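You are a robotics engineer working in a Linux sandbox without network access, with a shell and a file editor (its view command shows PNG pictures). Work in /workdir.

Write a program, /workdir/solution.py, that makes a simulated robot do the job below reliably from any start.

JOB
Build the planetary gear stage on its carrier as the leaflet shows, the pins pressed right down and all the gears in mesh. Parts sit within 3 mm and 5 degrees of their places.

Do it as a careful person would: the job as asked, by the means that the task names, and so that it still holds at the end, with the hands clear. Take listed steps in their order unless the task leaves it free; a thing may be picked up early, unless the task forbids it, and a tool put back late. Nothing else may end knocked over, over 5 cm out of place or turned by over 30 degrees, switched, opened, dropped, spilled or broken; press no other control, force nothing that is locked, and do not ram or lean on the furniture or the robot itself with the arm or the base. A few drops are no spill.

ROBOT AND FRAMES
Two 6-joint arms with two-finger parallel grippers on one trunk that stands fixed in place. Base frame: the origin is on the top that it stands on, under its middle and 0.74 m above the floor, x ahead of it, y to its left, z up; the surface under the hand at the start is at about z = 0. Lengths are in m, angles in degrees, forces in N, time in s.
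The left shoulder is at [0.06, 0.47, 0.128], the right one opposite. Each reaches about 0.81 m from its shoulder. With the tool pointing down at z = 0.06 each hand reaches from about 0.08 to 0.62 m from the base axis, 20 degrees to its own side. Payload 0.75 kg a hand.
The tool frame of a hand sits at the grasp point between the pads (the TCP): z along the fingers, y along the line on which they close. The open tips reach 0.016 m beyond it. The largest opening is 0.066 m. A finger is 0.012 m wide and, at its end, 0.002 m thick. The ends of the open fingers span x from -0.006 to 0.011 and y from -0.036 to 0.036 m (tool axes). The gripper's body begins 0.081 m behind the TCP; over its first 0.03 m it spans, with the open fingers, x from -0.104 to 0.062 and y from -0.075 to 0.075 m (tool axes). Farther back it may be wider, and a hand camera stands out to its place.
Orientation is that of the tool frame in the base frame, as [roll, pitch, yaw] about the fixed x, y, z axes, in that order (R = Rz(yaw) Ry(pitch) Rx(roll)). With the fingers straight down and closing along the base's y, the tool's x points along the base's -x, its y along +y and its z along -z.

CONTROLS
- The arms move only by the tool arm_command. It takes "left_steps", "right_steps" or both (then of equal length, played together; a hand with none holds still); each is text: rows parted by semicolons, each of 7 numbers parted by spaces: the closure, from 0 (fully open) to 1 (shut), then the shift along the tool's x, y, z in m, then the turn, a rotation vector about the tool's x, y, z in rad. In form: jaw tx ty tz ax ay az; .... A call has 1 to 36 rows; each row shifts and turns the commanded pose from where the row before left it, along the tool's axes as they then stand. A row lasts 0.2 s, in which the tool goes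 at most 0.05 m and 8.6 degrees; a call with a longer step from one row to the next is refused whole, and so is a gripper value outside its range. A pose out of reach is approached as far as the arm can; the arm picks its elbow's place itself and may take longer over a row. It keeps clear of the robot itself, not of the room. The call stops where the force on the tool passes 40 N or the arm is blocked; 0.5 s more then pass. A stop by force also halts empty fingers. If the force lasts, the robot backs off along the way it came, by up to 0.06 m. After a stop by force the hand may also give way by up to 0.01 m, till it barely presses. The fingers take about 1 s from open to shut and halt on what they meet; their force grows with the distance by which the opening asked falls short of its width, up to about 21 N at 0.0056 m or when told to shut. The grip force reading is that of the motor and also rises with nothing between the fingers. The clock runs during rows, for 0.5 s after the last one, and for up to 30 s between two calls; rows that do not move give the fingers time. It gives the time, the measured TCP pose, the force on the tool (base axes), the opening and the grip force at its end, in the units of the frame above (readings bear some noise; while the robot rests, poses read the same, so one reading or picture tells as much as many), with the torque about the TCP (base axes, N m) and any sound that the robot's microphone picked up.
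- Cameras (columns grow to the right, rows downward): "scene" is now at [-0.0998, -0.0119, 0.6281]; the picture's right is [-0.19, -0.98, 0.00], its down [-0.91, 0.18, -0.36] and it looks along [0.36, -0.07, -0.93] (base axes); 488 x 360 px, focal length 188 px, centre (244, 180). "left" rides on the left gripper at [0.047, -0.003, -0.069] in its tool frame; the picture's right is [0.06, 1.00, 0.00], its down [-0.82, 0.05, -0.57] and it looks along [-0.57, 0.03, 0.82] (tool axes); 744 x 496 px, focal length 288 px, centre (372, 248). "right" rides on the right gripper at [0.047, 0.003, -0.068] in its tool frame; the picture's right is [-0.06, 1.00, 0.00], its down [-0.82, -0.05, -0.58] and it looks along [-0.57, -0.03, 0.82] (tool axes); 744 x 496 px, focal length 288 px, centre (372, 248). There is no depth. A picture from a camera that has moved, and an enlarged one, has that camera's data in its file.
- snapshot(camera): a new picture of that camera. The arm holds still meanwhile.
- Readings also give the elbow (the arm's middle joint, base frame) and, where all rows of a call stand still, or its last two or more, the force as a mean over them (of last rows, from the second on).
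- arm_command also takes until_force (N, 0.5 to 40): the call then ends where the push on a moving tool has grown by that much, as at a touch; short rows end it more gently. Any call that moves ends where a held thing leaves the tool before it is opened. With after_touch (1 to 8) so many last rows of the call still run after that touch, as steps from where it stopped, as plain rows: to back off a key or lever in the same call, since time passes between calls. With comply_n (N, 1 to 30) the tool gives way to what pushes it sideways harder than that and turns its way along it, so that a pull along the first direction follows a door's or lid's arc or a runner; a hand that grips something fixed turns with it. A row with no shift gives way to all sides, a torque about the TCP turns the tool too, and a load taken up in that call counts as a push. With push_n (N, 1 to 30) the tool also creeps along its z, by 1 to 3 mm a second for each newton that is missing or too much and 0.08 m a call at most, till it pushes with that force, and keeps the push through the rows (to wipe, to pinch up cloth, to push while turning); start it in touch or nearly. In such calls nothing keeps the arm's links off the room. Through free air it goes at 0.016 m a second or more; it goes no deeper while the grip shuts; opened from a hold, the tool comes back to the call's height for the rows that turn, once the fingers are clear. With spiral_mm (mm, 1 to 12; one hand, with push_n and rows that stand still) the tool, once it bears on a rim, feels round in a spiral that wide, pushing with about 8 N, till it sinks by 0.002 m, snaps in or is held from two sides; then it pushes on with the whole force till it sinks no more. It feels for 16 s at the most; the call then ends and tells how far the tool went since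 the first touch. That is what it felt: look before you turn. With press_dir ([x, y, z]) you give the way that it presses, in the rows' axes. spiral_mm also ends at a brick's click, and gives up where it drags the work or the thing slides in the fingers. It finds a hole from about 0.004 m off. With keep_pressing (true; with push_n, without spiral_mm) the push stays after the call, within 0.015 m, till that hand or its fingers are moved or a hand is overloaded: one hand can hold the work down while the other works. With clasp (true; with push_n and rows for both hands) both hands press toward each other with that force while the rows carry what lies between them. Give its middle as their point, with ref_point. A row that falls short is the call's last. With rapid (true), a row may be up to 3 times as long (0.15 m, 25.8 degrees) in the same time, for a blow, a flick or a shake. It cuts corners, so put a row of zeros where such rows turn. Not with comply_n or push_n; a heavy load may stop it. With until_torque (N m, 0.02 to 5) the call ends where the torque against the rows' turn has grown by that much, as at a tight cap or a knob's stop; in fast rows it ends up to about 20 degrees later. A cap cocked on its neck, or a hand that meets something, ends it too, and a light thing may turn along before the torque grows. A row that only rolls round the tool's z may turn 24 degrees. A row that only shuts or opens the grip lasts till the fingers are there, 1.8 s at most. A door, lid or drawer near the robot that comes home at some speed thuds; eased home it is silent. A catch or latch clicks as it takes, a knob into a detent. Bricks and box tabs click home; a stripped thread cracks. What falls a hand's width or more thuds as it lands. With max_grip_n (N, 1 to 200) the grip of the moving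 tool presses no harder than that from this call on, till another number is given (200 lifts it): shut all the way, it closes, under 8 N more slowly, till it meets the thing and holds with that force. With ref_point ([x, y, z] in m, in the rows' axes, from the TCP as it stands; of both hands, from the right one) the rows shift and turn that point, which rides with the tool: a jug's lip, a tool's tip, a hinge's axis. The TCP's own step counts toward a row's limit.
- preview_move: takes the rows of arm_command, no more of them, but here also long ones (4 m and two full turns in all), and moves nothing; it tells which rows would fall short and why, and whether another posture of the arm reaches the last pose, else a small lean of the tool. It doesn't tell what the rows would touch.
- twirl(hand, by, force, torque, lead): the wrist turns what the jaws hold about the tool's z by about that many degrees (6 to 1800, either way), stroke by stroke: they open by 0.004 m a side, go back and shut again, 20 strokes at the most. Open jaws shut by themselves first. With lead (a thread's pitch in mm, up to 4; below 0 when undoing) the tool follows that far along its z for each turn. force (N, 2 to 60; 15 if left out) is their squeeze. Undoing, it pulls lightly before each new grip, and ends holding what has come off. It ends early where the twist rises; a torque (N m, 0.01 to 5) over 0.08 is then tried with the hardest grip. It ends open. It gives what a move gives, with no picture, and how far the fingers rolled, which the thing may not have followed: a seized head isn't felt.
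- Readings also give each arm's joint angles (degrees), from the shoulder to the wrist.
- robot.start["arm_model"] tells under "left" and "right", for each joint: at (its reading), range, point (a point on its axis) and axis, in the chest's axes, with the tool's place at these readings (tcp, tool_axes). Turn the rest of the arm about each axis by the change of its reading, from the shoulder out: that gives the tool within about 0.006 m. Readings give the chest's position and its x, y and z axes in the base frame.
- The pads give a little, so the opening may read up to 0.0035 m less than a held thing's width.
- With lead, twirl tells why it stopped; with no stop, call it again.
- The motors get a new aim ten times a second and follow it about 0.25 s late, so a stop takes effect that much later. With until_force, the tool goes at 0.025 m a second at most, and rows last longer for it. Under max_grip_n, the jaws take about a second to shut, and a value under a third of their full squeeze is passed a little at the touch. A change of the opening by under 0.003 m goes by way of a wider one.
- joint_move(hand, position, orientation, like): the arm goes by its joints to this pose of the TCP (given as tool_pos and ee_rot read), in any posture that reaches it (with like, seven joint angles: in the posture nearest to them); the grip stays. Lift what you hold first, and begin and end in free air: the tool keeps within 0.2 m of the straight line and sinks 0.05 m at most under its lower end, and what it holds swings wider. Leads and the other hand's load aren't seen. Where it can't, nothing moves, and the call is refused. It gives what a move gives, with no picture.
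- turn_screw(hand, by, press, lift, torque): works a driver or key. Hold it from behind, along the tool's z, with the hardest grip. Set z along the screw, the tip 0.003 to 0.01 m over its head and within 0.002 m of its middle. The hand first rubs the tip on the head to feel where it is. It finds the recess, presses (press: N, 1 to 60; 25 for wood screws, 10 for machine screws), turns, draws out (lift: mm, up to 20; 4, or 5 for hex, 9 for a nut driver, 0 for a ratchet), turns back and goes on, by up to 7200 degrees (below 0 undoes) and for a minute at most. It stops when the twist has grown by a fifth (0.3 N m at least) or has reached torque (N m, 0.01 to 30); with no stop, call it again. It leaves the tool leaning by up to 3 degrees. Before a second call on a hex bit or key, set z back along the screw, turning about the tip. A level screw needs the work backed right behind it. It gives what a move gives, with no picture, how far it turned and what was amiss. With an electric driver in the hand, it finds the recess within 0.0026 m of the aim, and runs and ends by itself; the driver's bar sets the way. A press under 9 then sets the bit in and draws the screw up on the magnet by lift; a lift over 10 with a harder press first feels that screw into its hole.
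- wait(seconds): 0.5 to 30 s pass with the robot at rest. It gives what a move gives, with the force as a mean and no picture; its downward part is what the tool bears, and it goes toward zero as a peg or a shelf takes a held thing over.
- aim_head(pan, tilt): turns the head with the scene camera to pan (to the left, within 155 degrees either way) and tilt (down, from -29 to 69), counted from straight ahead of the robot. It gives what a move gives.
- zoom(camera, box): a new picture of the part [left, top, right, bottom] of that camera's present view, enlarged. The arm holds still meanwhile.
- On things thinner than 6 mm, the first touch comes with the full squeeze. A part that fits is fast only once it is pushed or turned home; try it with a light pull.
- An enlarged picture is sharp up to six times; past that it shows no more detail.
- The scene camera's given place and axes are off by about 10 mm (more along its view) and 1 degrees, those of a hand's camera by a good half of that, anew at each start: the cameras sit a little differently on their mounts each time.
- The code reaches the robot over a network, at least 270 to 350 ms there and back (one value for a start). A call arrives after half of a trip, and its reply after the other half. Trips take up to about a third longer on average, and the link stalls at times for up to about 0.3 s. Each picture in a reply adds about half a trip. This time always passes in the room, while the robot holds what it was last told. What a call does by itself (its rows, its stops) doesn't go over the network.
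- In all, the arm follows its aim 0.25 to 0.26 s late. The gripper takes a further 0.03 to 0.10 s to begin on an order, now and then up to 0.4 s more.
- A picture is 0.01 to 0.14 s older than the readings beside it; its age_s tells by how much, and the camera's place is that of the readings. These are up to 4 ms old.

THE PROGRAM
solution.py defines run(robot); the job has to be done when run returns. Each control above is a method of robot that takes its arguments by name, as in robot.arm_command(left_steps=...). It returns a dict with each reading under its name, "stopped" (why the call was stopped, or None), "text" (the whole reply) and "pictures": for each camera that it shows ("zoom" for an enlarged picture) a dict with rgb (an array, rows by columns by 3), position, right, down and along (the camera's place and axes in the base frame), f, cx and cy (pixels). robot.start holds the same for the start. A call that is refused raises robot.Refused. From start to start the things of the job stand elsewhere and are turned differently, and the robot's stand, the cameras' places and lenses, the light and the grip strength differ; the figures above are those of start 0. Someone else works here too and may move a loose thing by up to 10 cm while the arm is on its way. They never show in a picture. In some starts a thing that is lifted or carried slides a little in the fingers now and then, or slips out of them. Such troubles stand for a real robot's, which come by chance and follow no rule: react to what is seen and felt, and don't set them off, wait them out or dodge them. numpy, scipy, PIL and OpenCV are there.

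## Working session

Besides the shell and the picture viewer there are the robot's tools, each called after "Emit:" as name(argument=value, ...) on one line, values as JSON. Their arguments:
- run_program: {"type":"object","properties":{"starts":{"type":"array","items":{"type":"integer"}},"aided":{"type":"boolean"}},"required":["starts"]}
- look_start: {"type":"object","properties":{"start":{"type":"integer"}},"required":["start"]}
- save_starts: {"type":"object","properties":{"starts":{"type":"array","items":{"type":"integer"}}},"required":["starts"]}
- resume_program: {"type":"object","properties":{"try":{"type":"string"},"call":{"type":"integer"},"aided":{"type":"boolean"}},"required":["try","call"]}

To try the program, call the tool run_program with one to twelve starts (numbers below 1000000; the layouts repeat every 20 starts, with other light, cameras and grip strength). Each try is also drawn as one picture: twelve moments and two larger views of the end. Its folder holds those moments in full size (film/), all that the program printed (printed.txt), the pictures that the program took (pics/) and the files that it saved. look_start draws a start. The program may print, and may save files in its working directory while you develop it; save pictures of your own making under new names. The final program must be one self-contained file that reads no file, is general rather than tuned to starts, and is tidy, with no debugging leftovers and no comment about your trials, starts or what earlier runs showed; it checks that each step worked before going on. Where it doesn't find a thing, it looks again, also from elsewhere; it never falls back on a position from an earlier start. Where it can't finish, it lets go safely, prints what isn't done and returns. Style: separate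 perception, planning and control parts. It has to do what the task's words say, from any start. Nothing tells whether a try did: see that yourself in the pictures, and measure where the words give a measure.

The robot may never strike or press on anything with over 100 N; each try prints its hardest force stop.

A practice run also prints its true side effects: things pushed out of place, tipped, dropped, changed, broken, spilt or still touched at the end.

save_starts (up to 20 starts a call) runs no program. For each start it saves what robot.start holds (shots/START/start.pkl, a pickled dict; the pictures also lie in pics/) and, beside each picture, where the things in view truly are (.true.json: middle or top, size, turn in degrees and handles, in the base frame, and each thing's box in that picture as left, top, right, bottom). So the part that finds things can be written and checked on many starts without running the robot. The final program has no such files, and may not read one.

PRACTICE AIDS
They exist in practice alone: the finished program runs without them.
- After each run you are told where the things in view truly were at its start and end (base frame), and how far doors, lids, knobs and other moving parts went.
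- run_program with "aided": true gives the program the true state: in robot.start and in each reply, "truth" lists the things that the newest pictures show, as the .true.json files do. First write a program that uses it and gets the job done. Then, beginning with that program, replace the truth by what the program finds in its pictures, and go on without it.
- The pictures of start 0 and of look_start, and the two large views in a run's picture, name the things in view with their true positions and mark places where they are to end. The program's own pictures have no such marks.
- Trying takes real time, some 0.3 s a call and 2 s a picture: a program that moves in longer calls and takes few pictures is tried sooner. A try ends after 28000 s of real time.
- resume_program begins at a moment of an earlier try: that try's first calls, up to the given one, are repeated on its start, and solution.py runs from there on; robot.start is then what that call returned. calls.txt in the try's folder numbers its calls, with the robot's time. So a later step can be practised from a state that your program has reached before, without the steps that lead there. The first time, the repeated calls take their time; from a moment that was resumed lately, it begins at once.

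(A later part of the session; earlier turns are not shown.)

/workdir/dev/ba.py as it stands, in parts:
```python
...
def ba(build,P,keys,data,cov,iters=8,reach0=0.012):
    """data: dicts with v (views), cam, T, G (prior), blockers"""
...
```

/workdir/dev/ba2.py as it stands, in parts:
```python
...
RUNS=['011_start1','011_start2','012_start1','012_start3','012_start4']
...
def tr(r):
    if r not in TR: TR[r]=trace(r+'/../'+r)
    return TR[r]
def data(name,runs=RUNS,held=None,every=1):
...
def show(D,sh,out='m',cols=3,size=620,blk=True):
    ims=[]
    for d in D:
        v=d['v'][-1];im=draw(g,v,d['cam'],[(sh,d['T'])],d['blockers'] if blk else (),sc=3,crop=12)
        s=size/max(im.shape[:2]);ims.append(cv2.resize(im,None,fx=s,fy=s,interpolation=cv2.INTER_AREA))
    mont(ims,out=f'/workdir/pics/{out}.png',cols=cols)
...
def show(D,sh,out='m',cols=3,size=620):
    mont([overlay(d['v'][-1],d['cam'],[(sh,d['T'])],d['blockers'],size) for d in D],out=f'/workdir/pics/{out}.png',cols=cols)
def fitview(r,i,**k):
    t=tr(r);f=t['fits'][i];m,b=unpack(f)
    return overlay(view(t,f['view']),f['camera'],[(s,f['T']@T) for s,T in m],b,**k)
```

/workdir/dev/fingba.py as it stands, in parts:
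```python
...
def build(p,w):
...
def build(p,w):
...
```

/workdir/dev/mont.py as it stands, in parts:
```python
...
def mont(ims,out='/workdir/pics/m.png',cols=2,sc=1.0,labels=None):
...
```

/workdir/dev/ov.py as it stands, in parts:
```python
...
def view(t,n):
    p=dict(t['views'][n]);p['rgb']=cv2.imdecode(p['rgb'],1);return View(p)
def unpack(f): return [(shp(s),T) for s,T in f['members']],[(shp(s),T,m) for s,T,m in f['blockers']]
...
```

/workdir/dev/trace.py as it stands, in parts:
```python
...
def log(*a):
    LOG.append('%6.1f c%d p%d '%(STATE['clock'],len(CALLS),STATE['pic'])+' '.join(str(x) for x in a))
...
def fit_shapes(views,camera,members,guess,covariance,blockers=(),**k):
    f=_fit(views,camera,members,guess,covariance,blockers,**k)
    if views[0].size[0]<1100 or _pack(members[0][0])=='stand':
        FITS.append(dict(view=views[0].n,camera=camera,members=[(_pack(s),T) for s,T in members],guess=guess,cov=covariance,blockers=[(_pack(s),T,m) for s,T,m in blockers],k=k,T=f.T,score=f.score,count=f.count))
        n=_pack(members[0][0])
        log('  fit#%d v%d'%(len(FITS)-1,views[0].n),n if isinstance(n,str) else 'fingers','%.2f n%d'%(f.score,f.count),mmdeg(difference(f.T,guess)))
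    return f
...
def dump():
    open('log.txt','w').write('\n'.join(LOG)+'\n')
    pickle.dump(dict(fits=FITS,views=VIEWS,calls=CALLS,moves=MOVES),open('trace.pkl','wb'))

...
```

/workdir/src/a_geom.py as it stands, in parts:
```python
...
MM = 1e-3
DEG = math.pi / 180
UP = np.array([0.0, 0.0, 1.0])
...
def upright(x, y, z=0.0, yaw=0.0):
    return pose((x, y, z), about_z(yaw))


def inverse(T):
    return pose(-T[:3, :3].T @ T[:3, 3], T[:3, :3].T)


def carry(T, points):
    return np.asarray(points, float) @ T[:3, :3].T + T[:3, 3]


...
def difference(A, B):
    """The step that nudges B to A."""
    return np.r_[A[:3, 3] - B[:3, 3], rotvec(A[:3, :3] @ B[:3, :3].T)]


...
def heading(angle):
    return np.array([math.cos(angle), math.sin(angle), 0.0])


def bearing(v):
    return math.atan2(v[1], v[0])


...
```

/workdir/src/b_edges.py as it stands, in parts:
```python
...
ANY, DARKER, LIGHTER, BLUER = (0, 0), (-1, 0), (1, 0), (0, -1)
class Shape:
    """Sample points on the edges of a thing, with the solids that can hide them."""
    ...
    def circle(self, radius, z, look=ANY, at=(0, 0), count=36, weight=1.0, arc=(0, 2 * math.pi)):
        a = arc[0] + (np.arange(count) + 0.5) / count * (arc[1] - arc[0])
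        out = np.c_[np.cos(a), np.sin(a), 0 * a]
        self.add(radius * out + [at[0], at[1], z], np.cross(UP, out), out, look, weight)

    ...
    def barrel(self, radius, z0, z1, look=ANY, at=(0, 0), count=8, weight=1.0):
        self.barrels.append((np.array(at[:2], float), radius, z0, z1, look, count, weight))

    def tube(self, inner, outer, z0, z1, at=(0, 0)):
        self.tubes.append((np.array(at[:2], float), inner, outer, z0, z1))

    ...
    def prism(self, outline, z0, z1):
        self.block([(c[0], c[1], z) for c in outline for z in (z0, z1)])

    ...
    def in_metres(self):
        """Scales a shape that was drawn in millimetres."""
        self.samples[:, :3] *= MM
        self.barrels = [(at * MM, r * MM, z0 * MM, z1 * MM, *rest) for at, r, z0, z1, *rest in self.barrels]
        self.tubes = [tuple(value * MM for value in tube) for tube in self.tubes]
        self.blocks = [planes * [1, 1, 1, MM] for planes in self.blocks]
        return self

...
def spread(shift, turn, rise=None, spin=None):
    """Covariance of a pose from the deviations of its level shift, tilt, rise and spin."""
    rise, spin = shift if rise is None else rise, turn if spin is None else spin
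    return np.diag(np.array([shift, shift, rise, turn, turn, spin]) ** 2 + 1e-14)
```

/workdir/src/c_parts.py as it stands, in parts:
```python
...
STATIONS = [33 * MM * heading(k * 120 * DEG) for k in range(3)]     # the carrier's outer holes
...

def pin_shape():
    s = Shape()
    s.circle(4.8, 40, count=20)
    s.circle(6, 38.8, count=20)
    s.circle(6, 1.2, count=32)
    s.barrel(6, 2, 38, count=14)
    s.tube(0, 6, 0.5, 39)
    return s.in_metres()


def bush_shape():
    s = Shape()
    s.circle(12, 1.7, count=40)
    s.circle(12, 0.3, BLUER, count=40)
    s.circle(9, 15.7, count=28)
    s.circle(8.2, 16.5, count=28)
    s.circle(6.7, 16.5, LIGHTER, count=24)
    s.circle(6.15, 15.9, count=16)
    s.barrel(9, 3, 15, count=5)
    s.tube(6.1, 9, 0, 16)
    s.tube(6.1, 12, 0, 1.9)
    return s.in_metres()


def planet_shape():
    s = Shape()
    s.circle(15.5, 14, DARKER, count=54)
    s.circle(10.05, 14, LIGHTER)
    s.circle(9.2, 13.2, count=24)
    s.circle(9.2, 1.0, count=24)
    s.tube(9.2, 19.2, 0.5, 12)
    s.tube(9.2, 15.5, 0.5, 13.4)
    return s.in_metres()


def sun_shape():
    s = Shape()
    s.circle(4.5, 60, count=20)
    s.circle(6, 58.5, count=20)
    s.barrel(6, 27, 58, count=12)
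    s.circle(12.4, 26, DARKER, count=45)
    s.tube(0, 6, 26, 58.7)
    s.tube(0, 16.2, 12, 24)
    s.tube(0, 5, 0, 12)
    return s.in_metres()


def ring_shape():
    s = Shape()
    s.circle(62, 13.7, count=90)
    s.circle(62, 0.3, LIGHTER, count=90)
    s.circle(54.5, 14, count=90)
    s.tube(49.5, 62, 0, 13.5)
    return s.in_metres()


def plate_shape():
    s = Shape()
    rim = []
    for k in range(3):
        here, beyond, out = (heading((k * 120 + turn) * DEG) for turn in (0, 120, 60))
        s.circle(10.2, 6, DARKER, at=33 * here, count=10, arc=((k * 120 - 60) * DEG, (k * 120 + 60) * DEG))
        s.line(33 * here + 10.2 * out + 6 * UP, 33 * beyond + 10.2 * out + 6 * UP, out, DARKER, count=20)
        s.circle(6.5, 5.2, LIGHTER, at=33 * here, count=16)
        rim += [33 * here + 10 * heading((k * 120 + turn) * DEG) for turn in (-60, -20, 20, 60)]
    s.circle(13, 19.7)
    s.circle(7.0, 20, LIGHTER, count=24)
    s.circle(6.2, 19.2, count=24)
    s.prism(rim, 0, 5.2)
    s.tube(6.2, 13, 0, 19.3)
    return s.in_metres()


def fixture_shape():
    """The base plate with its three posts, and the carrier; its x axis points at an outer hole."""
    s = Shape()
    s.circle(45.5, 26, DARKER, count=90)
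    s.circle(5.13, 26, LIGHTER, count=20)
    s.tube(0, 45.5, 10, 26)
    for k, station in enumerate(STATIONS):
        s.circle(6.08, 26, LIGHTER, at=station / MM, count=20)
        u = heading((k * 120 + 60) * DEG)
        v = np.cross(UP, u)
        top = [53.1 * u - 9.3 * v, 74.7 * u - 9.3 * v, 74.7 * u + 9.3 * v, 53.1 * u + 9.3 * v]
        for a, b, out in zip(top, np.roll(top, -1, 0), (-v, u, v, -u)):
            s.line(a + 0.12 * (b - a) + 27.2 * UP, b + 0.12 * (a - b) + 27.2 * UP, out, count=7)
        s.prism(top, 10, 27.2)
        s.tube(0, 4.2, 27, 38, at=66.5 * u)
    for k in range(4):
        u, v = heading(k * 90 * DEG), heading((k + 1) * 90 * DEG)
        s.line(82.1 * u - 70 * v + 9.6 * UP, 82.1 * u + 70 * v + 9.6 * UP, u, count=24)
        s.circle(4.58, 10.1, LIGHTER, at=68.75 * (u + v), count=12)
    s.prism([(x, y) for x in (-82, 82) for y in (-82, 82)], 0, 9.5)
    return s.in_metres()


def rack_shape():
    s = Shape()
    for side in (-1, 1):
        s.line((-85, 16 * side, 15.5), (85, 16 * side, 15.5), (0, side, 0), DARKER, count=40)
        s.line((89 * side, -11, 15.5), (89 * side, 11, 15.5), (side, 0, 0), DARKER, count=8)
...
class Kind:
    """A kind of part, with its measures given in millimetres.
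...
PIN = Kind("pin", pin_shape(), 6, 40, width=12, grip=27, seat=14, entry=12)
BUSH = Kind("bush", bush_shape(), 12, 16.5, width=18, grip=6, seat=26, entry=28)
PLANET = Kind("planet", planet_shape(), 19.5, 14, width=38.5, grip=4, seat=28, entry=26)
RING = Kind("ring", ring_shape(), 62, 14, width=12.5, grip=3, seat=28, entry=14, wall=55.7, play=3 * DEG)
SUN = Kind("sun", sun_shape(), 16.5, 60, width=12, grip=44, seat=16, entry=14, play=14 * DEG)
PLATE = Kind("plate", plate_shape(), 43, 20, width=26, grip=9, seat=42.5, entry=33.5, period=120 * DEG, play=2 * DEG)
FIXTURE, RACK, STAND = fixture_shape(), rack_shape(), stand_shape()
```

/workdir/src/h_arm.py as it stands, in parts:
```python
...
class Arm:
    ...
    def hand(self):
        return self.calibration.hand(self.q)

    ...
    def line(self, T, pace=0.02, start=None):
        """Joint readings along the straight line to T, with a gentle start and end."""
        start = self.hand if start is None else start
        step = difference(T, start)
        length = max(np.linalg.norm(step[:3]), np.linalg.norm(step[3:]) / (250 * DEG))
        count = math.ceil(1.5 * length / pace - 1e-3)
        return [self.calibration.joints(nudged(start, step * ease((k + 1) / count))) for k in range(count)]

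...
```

View /workdir/pics/m.png

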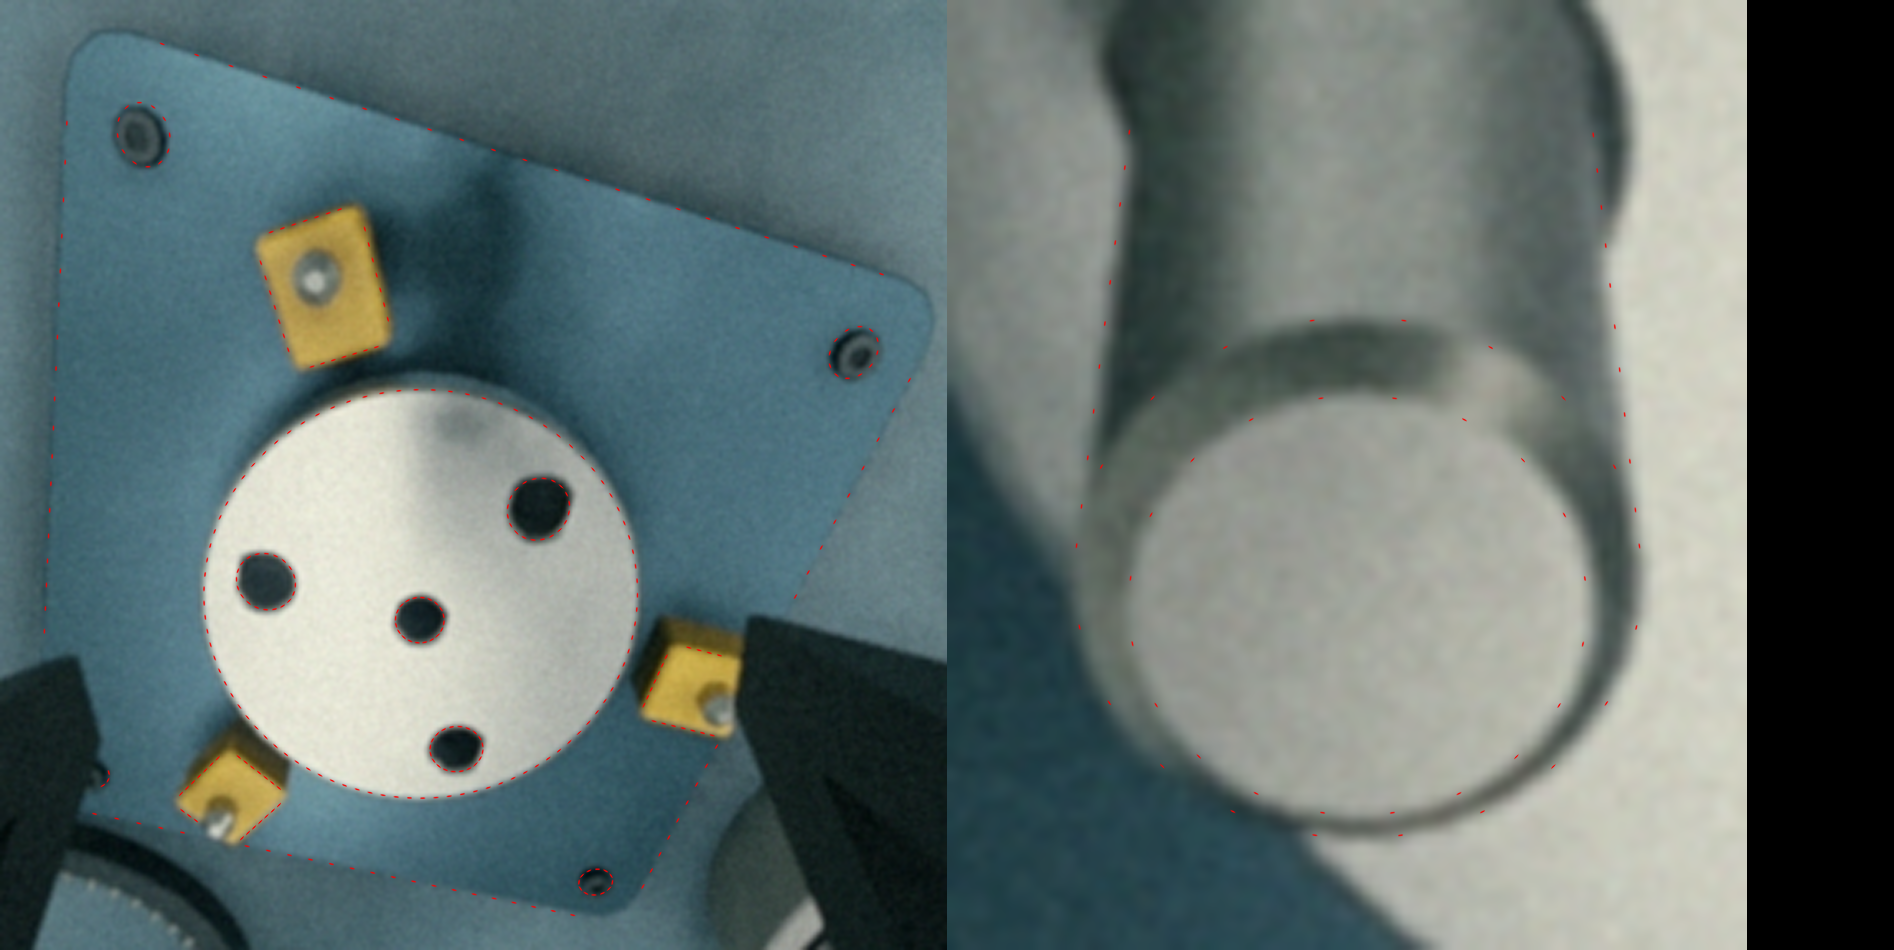

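```bash
cd /workdir/dev; python3 - <<'E'
from ba2 import *
mont([fitview('012_start4',34,size=950),fitview('012_start4',25,size=950)],cols=2)
E
```

```text
(no output)
```

View /workdir/pics/m.png

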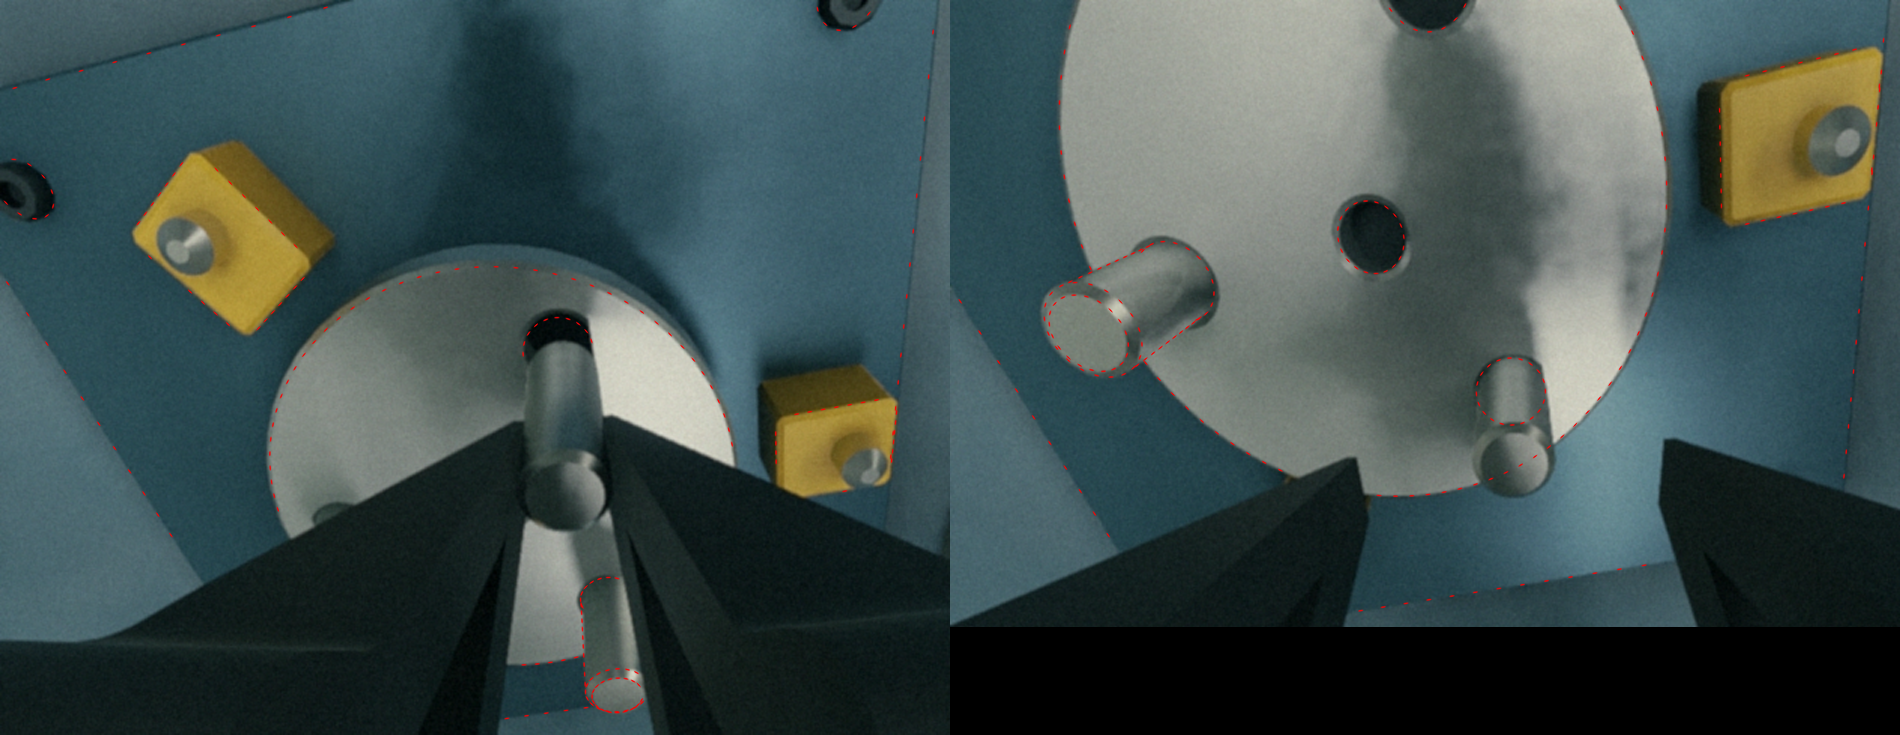

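```bash
cd /workdir/dev; cat > fb.py <<'E'
from ba2 import *
def fixture(p):
    s=Shape()
    s.circle(p['r1'],26,ANY,count=90);s.circle(p['r2'],p['z2'],DARKER,count=90)
    s.tube(0,45.2,10,25.3)
    for at,bore in [(np.zeros(3),p['cb'])]+[(st/MM,p['hb']) for st in STATIONS]:
        s.circle(bore,p['hz'],LIGHTER,at=at,count=20);s.circle(bore+p['hc'],26,ANY,at=at,count=20)
    for k in range(3):
        u=heading((k*120+60)*DEG);v=np.cross(UP,u)
        top=[p['a0']*u-p['w']*v,p['a1']*u-p['w']*v,p['a1']*u+p['w']*v,p['a0']*u+p['w']*v]
        for a,b,out in zip(top,np.roll(top,-1,0),(-v,u,v,-u)):
            s.line(a+0.12*(b-a)+p['pz']*UP,b+0.12*(a-b)+p['pz']*UP,out,count=7)
        s.prism(top,10,p['pz'])
        s.circle(p['gr'],p['gz'],ANY,at=p['ga']*u,count=12)
        s.tube(0,3.8,27,p['gz'],at=p['ga']*u)
    for k in range(4):
        u,v=heading(k*90*DEG),heading((k+1)*90*DEG)
        s.line(p['b']*u-70*v+p['bz']*UP,p['b']*u+70*v+p['bz']*UP,u,count=24)
        s.circle(p['sr'],p['sz'],LIGHTER,at=p['sa']*(u+v),count=12)
    s.prism([(x,y) for x in(-81.5,81.5) for y in(-81.5,81.5)],0,9)
    return s.in_metres()
P=dict(r1=45.2,r2=46,z2=25.2,cb=5.1,hb=6.1,hz=25.2,hc=0.8,a0=53.1,a1=74.7,w=9.3,pz=27.2,gr=4,gz=36,ga=66.5,b=82.1,bz=9.6,sr=4.58,sz=10.1,sa=68.75)
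D=[]
for r in RUNS:
    t=tr(r)
    for i,f in enumerate(t['fits']):
        if f['members'][0][0]=='fixture' and len(f['members'])<=4 and len(t['views'][f['view']]['rgb'])<1.5e6:
            m,b=unpack(f);T=f['T']@m[0][1]
            D.append(dict(v=[view(t,f['view'])],cam=f['camera'],T=T,G=T,blockers=b+[(s,f['T']@X,0.5*MM) for s,X in m[1:]],id=(r,i)))
D=[d for d in D if d['id'][0]!='012_start3' or d['id'][1]<36][::2]
print(len(D))
cov=spread(0.003,1*DEG)
B.ba(fixture,P,[k for k in P],D,cov,iters=10,reach0=0.008)
for d in D[::3]: print(d['id'],difference(d['T'],d['G'])*[1e3,1e3,1e3,57,57,57])
pickle.dump(P,open('fixP.pkl','wb'))
X=[d for d in D if d['id'][0]=='012_start4'];print([d['id'] for d in X])
show([X[3],X[5]],fixture(P),cols=2,size=950)
E
time python3 fb.py
```

```text
51
0.36 [0.75 0.73 0.72 0.71 0.7  0.75 0.76 0.72 0.7  0.7  0.68 0.67 0.66 0.67 0.67 0.67 0.66 0.66 0.7  0.7  0.7  0.71 0.68 0.72 0.73 0.71 0.75 0.73 0.72 0.71 0.68 0.76 0.72 0.71 0.72 0.78 0.76 0.73 0.72 0.67 0.76 0.7  0.68
 0.7  0.68 0.69 0.67 0.68 0.77 0.75 0.74] {'r1': 44.87, 'r2': 45.76, 'z2': 24.68, 'cb': 5.13, 'hb': 6.12, 'hz': 24.73, 'hc': 0.91, 'a0': 52.59, 'a1': 73.89, 'w': 9.11, 'pz': 26.86, 'gr': 3.97, 'gz': 34.04, 'ga': 66.17, 'b': 81.12, 'bz': 9.75, 'sr': 4.54, 'sz': 10.5, 'sa': 67.83}
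('011_start1', 2) [-0.36 -1.    1.05 -0.44  0.02 -0.01]
('011_start1', 20) [-0.36 -0.24 -0.08 -0.63  0.35  0.09]
('011_start1', 36) [-0.43 -0.9  -0.4   0.05  0.06  0.02]
('011_start1', 48) [ 0.02 -0.11 -0.74  0.37 -0.36  0.12]
('011_start2', 12) [ 0.04  0.22 -1.14 -0.05 -0.4   0.09]
('011_start2', 28) [-0.14 -0.21 -0.21  0.04  0.21  0.02]
('011_start2', 44) [-0.41 -0.81 -0.36  0.06  0.02 -0.01]
('011_start2', 56) [-0.34  1.12  1.11  0.33  0.1  -0.  ]
('011_start2', 68) [ 0.02 -0.15 -0.79  0.7  -0.14 -0.12]
('012_start1', 4) [-0.91 -0.47  2.6  -0.26  0.24 -0.04]
('012_start1', 23) [-0.44 -0.17  1.65 -0.33  0.03  0.  ]
('012_start1', 38) [ 0.24  0.98  2.42  0.26  0.06 -0.03]
('012_start3', 4) [-0.72 -0.65  2.42 -0.16  0.17 -0.02]
('012_start3', 23) [-0.43  0.01  1.31 -0.17 -0.15 -0.04]
('012_start4', 4) [-0.64 -0.65  2.44 -0.24  0.31 -0.01]
('012_start4', 24) [-0.28 -0.09  1.32 -0.26 -0.34 -0.07]
('012_start4', 39) [-0.55  0.64  2.22 -0.06  0.18 -0.  ]
[('012_start4', 2), ('012_start4', 4), ('012_start4', 12), ('012_start4', 20), ('012_start4', 24), ('012_start4', 32), ('012_start4', 35), ('012_start4', 39), ('012_start4', 44), ('012_start4', 47)]
real	0m15.029s
user	0m14.372s
sys	0m0.848s
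```

View /workdir/pics/m.png

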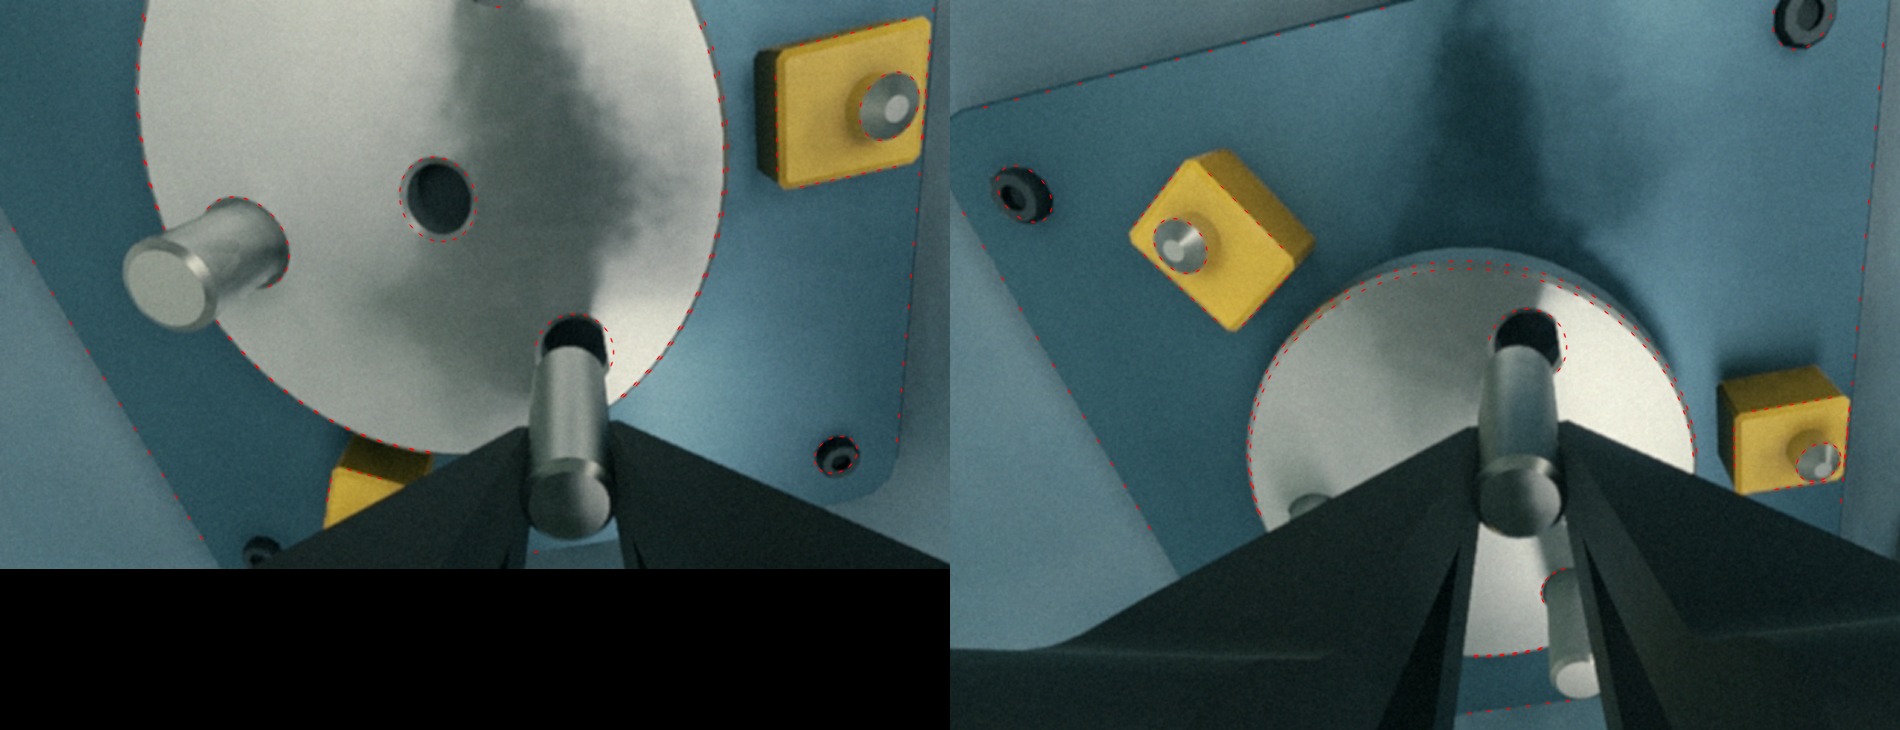

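```bash
cd /workdir/dev; sed -i 's/s.tube(0,45.2,10,25.3)/s.tube(0,45.6,10,24.6)/; s/^P=dict(r1.*/P=pickle.load(open("fixP.pkl","rb"))/; /^for d in D\[::3\]/d; /^show/d' fb.py; python3 fb.py | tail -3 | cut -c1-700
cat > pb2.py <<'E'
from ba2 import *
def bush(p):
    s=Shape()
    s.circle(12,p['zf'],count=40);s.circle(12,p['z0'],BLUER,count=40)
    s.circle(p['R'],p['zs'],count=28);s.circle(p['rt'],16.5,count=28)
    s.circle(p['rc'],16.5,LIGHTER,count=24);s.circle(p['rb'],p['zb'],count=16)
    s.barrel(p['R'],3,15,count=5);s.tube(6.1,p['R'],0,15.8);s.tube(6.1,12,0,1.9)
    return s.in_metres()
def planet(p):
    s=Shape()
    s.circle(p['root'],14,DARKER,count=54);s.circle(p['rc'],14,LIGHTER);s.circle(9.2,p['zb'],count=24);s.circle(9.2,p['z0'],count=24)
    s.tube(9.2,19.2,0.5,12);s.tube(9.2,15.5,0.5,13.2)
    return s.in_metres()
def sun(p):
    s=Shape()
    s.circle(p['rt'],60,count=20);s.circle(6,p['zs'],count=20);s.barrel(6,27,58,count=12);s.circle(p['root'],26,DARKER,count=45)
    s.tube(0,6,26,58.7);s.tube(0,16.2,12,24);s.tube(0,5,0,12)
    return s.in_metres()
def ring(p):
    s=Shape()
    s.circle(62,p['zt'],count=90);s.circle(62,p['z0'],LIGHTER,count=90);s.circle(p['ri'],14,count=90);s.tube(49.5,62,0,13.3)
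    return s.in_metres()
def pin(p):
    s=Shape();s.circle(p['rt'],40,count=20);s.circle(6,p['zs'],count=20);s.circle(6,p['z0'],count=32);s.barrel(6,2,38,count=14);s.tube(0,6,0.5,39)
    return s.in_metres()
R4=['012_start1','012_start4','011_start2']
for name,build,P,ev in(('pin',pin,dict(rt=4.8,zs=38.8,z0=1.2),3),('bush',bush,dict(zf=1.7,z0=0.3,R=9,zs=15.7,rt=8.2,rc=6.7,rb=6.15,zb=15.9),2),('planet',planet,dict(root=15.5,rc=10.05,zb=13.2,z0=1),2),('sun',sun,dict(rt=4.5,zs=58.5,root=12.4),1),('ring',ring,dict(zt=13.7,z0=0.3,ri=54.5),1)):
    D=data(name,R4,every=ev);print(name,len(D))
    B.ba(build,P,list(P),D,spread(0.003,2*DEG,0.004,0),iters=8,reach0=0.008)
    print(' held shift',np.mean([(d['T']-d['G'])[:3,3] for d in D if d['held']],0)*1e3,'loose z',np.array([d['T'][2,3]*1e3 for d in D if not d['held']]).round(1))
    X=[d for d in D if d['id'][0]=='012_start4' and d['held']]
    show(X[-1:],build(P),out=name,size=480)
mont(['/workdir/pics/%s.png'%n for n in('bush','planet','sun','ring')],cols=4)
E
python3 pb2.py | cut -c1-330
```

```text
0.36 [0.77 0.75 0.72 0.73 0.71 0.74 0.75 0.73 0.71 0.69 0.7  0.69 0.7  0.7  0.69 0.68 0.67 0.68 0.69 0.69 0.69 0.71 0.69 0.71 0.72 0.71 0.77 0.75 0.73 0.72 0.67 0.75 0.73 0.72 0.68 0.8  0.77 0.75 0.73 0.65 0.76 0.72 0.7
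 0.71 0.69 0.7  0.67 0.66 0.77 0.74 0.74] {'r1': 44.86, 'r2': 45.74, 'z2': 24.7, 'cb': 5.1, 'hb': 6.07, 'hz': 24.64, 'hc': 0.95, 'a0': 52.57, 'a1': 73.86, 'w': 9.1, 'pz': 26.88, 'gr': 3.97, 'gz': 34.06, 'ga': 66.15, 'b': 81.08, 'bz': 9.79, 'sr': 4.54, 'sz': 10.54, 'sa': 67.79}
[('012_start4', 2), ('012_start4', 4), ('012_start4', 12), ('012_start4', 20), ('012_start4', 24), ('012_start4', 32), ('012_start4', 35), ('012_start4', 39), ('012_start4', 44), ('012_start4', 47)]
pin 19
0.37 [0.6  0.73 0.56 0.64 0.75 0.6  0.71 0.54 0.66 0.56 0.51 0.65 0.69 0.68 0.66 0.66 0.6  0.67 0.62] {'rt': 4.92, 'zs': 38.44, 'z0': -0.01}
 held shift [-0.59 -0.12  0.82] loose z [ 3.5  2.6 13.5  3.4  2.1  3.6 15.8  2.9]
bush 31
0.39 [0.76 0.64 0.63 0.73 0.63 0.75 0.62 0.7  0.78 0.64 0.79 0.67 0.7  0.79 0.71 0.59 0.59 0.76 0.68 0.69 0.7  0.62 0.75 0.64 0.64 0.64 0.75 0.69 0.65 0.65 0.6 ] {'zf': 1.09, 'z0': 1.26, 'R': 8.96, 'zs': 15.55, 'rt': 8.35, 'rc': 6.61, 'rb': 6.25, 'zb': 15.83}
 held shift [ 0.23  0.02 -0.16] loose z [-0.  25.3  0.5  0.3 24.8  1.  -0.3 26.4 -1.5 -0.6 -0.6  0.4]
planet 19
0.37 [0.72 0.62 0.62 0.75 0.6  0.67 0.66 0.57 0.7  0.58 0.69 0.57 0.52 0.69 0.53 0.53 0.68 0.59 0.64] {'root': 15.38, 'rc': 9.9, 'zb': 13.17, 'z0': 0.83}
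 held shift [ 0.29  0.06 -0.56] loose z [ 0.7  1.2 29.2  0.2  1.6 28.  -0.1  1.  29.5 -2.1]
sun 15
0.35 [0.57 0.64 0.66 0.69 0.68 0.61 0.65 0.64 0.73 0.58 0.56 0.6  0.64 0.62 0.71] {'rt': 4.58, 'zs': 58.18, 'root': 12.42}
 held shift [0.02 0.03 0.5 ] loose z [ 4.5  5.1 16.8  3.9  5.2 17.3]
ring 14
0.43 [0.57 0.53 0.56 0.56 0.56 0.57 0.63 0.61 0.6  0.57 0.6  0.58 0.57 0.54] {'zt': 13.39, 'z0': 1.4, 'ri': 54.32}
 held shift [-0.19  0.13  0.3 ] loose z [ 1.   0.7 28.3 -0.5 -1.5 28.3]
```

View /workdir/pics/m.png

```text
read_image /workdir/pics/m.png failed: ret.returncode=1, ret.stderr=b'convert: the picture is 5760x480 pixels; each side may be at most 4096\n'
```

```bash
cd /workdir/dev; python3 - <<'E'
import cv2,numpy as np
ims=[cv2.imread('/workdir/pics/%s.png'%n)[:480,:480] for n in('bush','planet','sun','ring')]
ims=[cv2.copyMakeBorder(i,0,480-i.shape[0],0,480-i.shape[1],0) for i in ims]
cv2.imwrite('/workdir/pics/m.png',np.hstack(ims))
E
```

```text
(no output)
```

View /workdir/pics/m.png

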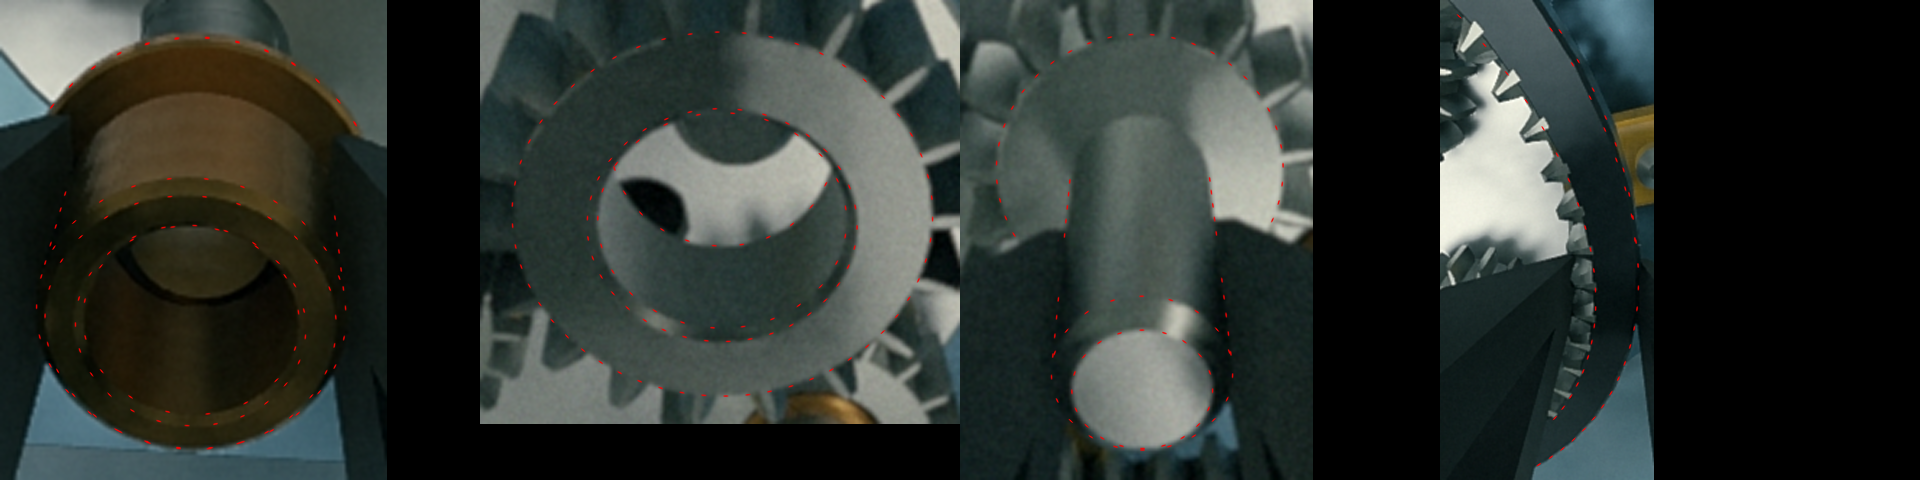

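```bash
cd /workdir; python3 - <<'E'
import re
p='src/c_parts.py';s=open(p).read()
def swap(name,new):
    global s
    a=s.index('def %s('%name);b=s.index('\n\n\n',a)
    s=s[:a]+new.strip('\n')+s[b:]
swap('pin_shape','''
def pin_shape():
    s = Shape()
    s.circle(4.9, 40, count=20)
    s.circle(6, 38.6, count=20)
    s.circle(6, 0.4, count=32)
    s.barrel(6, 2, 38, count=14)
    s.tube(0, 6, 0.5, 38.8)
    return s.in_metres()
''')
s=s.replace("""    s.circle(12, 1.7, count=40)
    s.circle(12, 0.3, BLUER, count=40)
    s.circle(9, 15.7, count=28)
    s.circle(8.2, 16.5, count=28)
    s.circle(6.7, 16.5, LIGHTER, count=24)
    s.circle(6.15, 15.9, count=16)""","""    s.circle(12, 1.4, count=40)
    s.circle(12, 0.6, BLUER, count=40)
    s.circle(9, 15.6, count=28)
    s.circle(8.3, 16.5, count=28)
    s.circle(6.65, 16.5, LIGHTER, count=24)
    s.circle(6.2, 15.9, count=16)""").replace("s.tube(6.1, 9, 0, 16)","s.tube(6.1, 9, 0, 15.8)").replace("s.tube(6.1, 12, 0, 1.9)","s.tube(6.1, 12, 0, 1.6)")
s=s.replace("s.circle(15.5, 14, DARKER, count=54)","s.circle(15.4, 14, DARKER, count=54)").replace("s.circle(10.05, 14, LIGHTER)","s.circle(9.95, 14, LIGHTER)")
s=s.replace("s.circle(4.5, 60, count=20)","s.circle(4.55, 60, count=20)").replace("s.circle(6, 58.5, count=20)","s.circle(6, 58.3, count=20)").replace("s.tube(0, 6, 26, 58.7)","s.tube(0, 6, 26, 58.5)")
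s=s.replace("""    s.circle(62, 13.7, count=90)
    s.circle(62, 0.3, LIGHTER, count=90)
    s.circle(54.5, 14, count=90)""","""    s.circle(62, 13.4, count=90)
    s.circle(62, 1.0, LIGHTER, count=90)
    s.circle(54.35, 14, count=90)""")
swap('plate_shape','''
def plate_shape():
    s = Shape()
    rim = []
    for k in range(3):
        here, beyond, out = (heading((k * 120 + turn) * DEG) for turn in (0, 120, 60))
        for radius, z, look in ((12.3, 5.2, ANY), (11.4, 6.2, DARKER)):
            s.circle(radius, z, look, at=33 * here, count=8, arc=((k * 120 - 60) * DEG, (k * 120 + 60) * DEG))
            s.line(33 * here + radius * out + z * UP, 33 * beyond + radius * out + z * UP, out, look, count=16)
        s.circle(6.7, 6.0, at=33 * here, count=20)
        rim += [33 * here + 12.3 * heading((k * 120 + turn) * DEG) for turn in (-60, -20, 20, 60)]
    s.circle(13.85, 19.8)
    s.circle(6.85, 20, LIGHTER, count=24)
    s.barrel(13.9, 8, 18, count=4)
    s.prism(rim, 0, 5.2)
    s.tube(6.2, 13.9, 0, 19.3)
    return s.in_metres()
''')
swap('fixture_shape','''
def fixture_shape():
    """The base plate with its three posts, and the carrier; its x axis points at an outer hole."""
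    s = Shape()
    s.circle(44.86, 26, count=70)
    s.circle(45.75, 24.7, DARKER, count=70)
    s.tube(0, 45.6, 10, 24.6)
    for at, bore in [((0, 0), 5.1)] + [(station / MM, 6.08) for station in STATIONS]:
        s.circle(bore, 24.7, LIGHTER, at=at, count=20)
        s.circle(bore + 0.95, 26, at=at, count=14)
    for k in range(3):
        u = heading((k * 120 + 60) * DEG)
        v = np.cross(UP, u)
        top = [52.6 * u - 9.1 * v, 73.9 * u - 9.1 * v, 73.9 * u + 9.1 * v, 52.6 * u + 9.1 * v]
        for a, b, out in zip(top, np.roll(top, -1, 0), (-v, u, v, -u)):
            s.line(a + 0.12 * (b - a) + 26.9 * UP, b + 0.12 * (a - b) + 26.9 * UP, out, count=7)
        s.prism(top, 10, 26.9)
        s.circle(3.97, 34.05, at=66.15 * u, count=12)
        s.tube(0, 3.9, 27, 34, at=66.15 * u)
        s.tube(0, 2, 34, 38, at=66.15 * u)
    for k in range(4):
        u, v = heading(k * 90 * DEG), heading((k + 1) * 90 * DEG)
        s.line(81.1 * u - 70 * v + 9.8 * UP, 81.1 * u + 70 * v + 9.8 * UP, u, count=24)
        s.circle(4.55, 10.5, LIGHTER, at=67.8 * (u + v), count=12)
    s.prism([(x, y) for x in (-81.3, 81.3) for y in (-81.3, 81.3)], 0, 9.5)
    return s.in_metres()
''')
s=s.replace('PLATE = Kind("plate", plate_shape(), 43, 20, width=26,','PLATE = Kind("plate", plate_shape(), 45.3, 20, width=27.8,')
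open(p,'w').write(s)
E
cd dev; cat > bias.py <<'E'
from ba2 import *
import re
NAMES=dict(pin='planet pin',bush='flanged bronze bush',planet='planet gear',sun='sun gear shaft',ring='ring gear',plate='carrier plate')
K={k.name:k for k in(PIN,BUSH,PLANET,RING,SUN,PLATE)}
res={}
for r in RUNS:
    t=tr(r);log=open('/workdir/runs/%s/log.txt'%r).read()
    call={int(b):int(a) for a,b in re.findall(r' c(\d+) p\d+ +fit#(\d+)',log)}
    fy=None
    for i,f in enumerate(t['fits'][:-1]):
        n=f['members'][0][0];f2=t['fits'][i+1]
        if not(isinstance(n,str) and n in K and abs(f['camera'][0,3]-0.047)<0.012 and f['camera'][2,3]<0 and f2['view']==f['view'] and f2['members'][0][0]=='fixture'): continue
        v=view(t,f['view']);m,b=unpack(f);m2,b2=unpack(f2)
        out=[]
        for new in(0,1):
            if new:
                F=fit_shapes([v],f['camera'],m,f['guess'],f['cov'],b,**f['k']).T;G=fit_shapes([v],f2['camera'],m2,f2['guess'],f2['cov'],b2,**f2['k']).T
            else: F,G=f['T'],f2['T']
            part=f2['camera']@inverse(f['camera'])@F@m[0][1];fx=G@m2[0][1];hand=f2['camera']@inverse(f['camera'])
            c=np.array([8.25*MM if n=='plate' else 0,0,K[n].height/2])
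            truth=[x for x in t['calls'][call[i]-1][2]['truth'] if x['name']==NAMES[n]]
            if not truth: break
            yaw=round(bearing(fx[:3,0])/np.pi)*np.pi
            W=upright(0.15,round(fx[1,3]/0.05)*0.05,0,0)@inverse(fx@upright(0,0,0,-round(bearing(fx[:3,0])/(2*np.pi/3))*0))
            ests=[carry(W@part@upright(0,0,0,a*DEG),c) for a in(0,120,240)]
            e=min((est-np.array(x['centre']) for x in truth for est in ests),key=np.linalg.norm)
            if np.linalg.norm(e)>0.008: break
            out.append(hand[:3,:3].T@e*1e3)
        if len(out)==2: res.setdefault(n,[]).append(np.r_[out[0],out[1]])
for n,e in res.items():
    e=np.array(e);print(n,len(e),'old',e[:,:3].mean(0),e[:,:3].std(0),'new',e[:,3:].mean(0),e[:,3:].std(0))
E
time python3 bias.py
```

```text
pin 62 old [0.24 0.16 0.38] [0.81 0.39 1.23] new [-0.54 -0.08  1.21] [0.74 0.34 0.97]
bush 47 old [-0.64 -0.15  1.01] [0.7  0.44 0.98] new [-0.62  0.03  1.09] [0.41 0.47 0.47]
planet 24 old [ 0.28 -0.03  0.9 ] [0.59 0.57 1.4 ] new [ 0.2  -0.06  1.06] [0.58 0.44 0.93]
ring 8 old [-0.25 -0.2  -1.04] [0.38 0.41 1.48] new [-0.5  -0.49 -0.3 ] [0.3  0.21 0.66]
sun 9 old [ 0.34 -0.01 -1.53] [0.43 0.39 0.47] new [ 0.23  0.02 -0.49] [0.38 0.42 0.46]
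plate 12 old [ 2.67  0.07 -5.51] [0.49 0.59 0.87] new [ 0.14  0.33 -0.34] [0.37 0.32 0.4 ]
real	1m9.980s
user	1m8.544s
sys	0m2.657s
```

```bash
cd /workdir; python3 - <<'E'
p='src/c_parts.py';s=open(p).read()
for a,b in(("44.86, 26","45.05, 26"),("45.75, 24.7","45.95, 24.7"),("s.tube(0, 45.6, 10, 24.6)","s.tube(0, 45.8, 10, 24.6)"),("52.6 * u","52.8 * u"),("73.9 * u","74.2 * u"),("66.15 * u","66.4 * u"),("81.1 * u","81.45 * u"),("67.8 * (u","68.1 * (u"),("81.3","81.6"),("s.circle(6, 0.4, count=32)","s.circle(6, 0.7, count=32)")):
    assert a in s,a;s=s.replace(a,b)
open(p,'w').write(s)
E
cd dev; python3 bias.py | sed 's/old.*new//'
```

```text
pin 62  [-0.3  -0.01  0.77] [0.72 0.32 0.96]
bush 47  [-0.48 -0.03  0.66] [0.42 0.55 0.48]
planet 24  [ 0.28 -0.09  0.65] [0.57 0.45 0.97]
ring 8  [-0.5  -0.38 -0.39] [0.31 0.3  0.77]
sun 9  [ 0.21 -0.06 -0.46] [0.41 0.42 0.34]
plate 12  [ 0.35  0.22 -0.86] [0.36 0.51 0.35]
```

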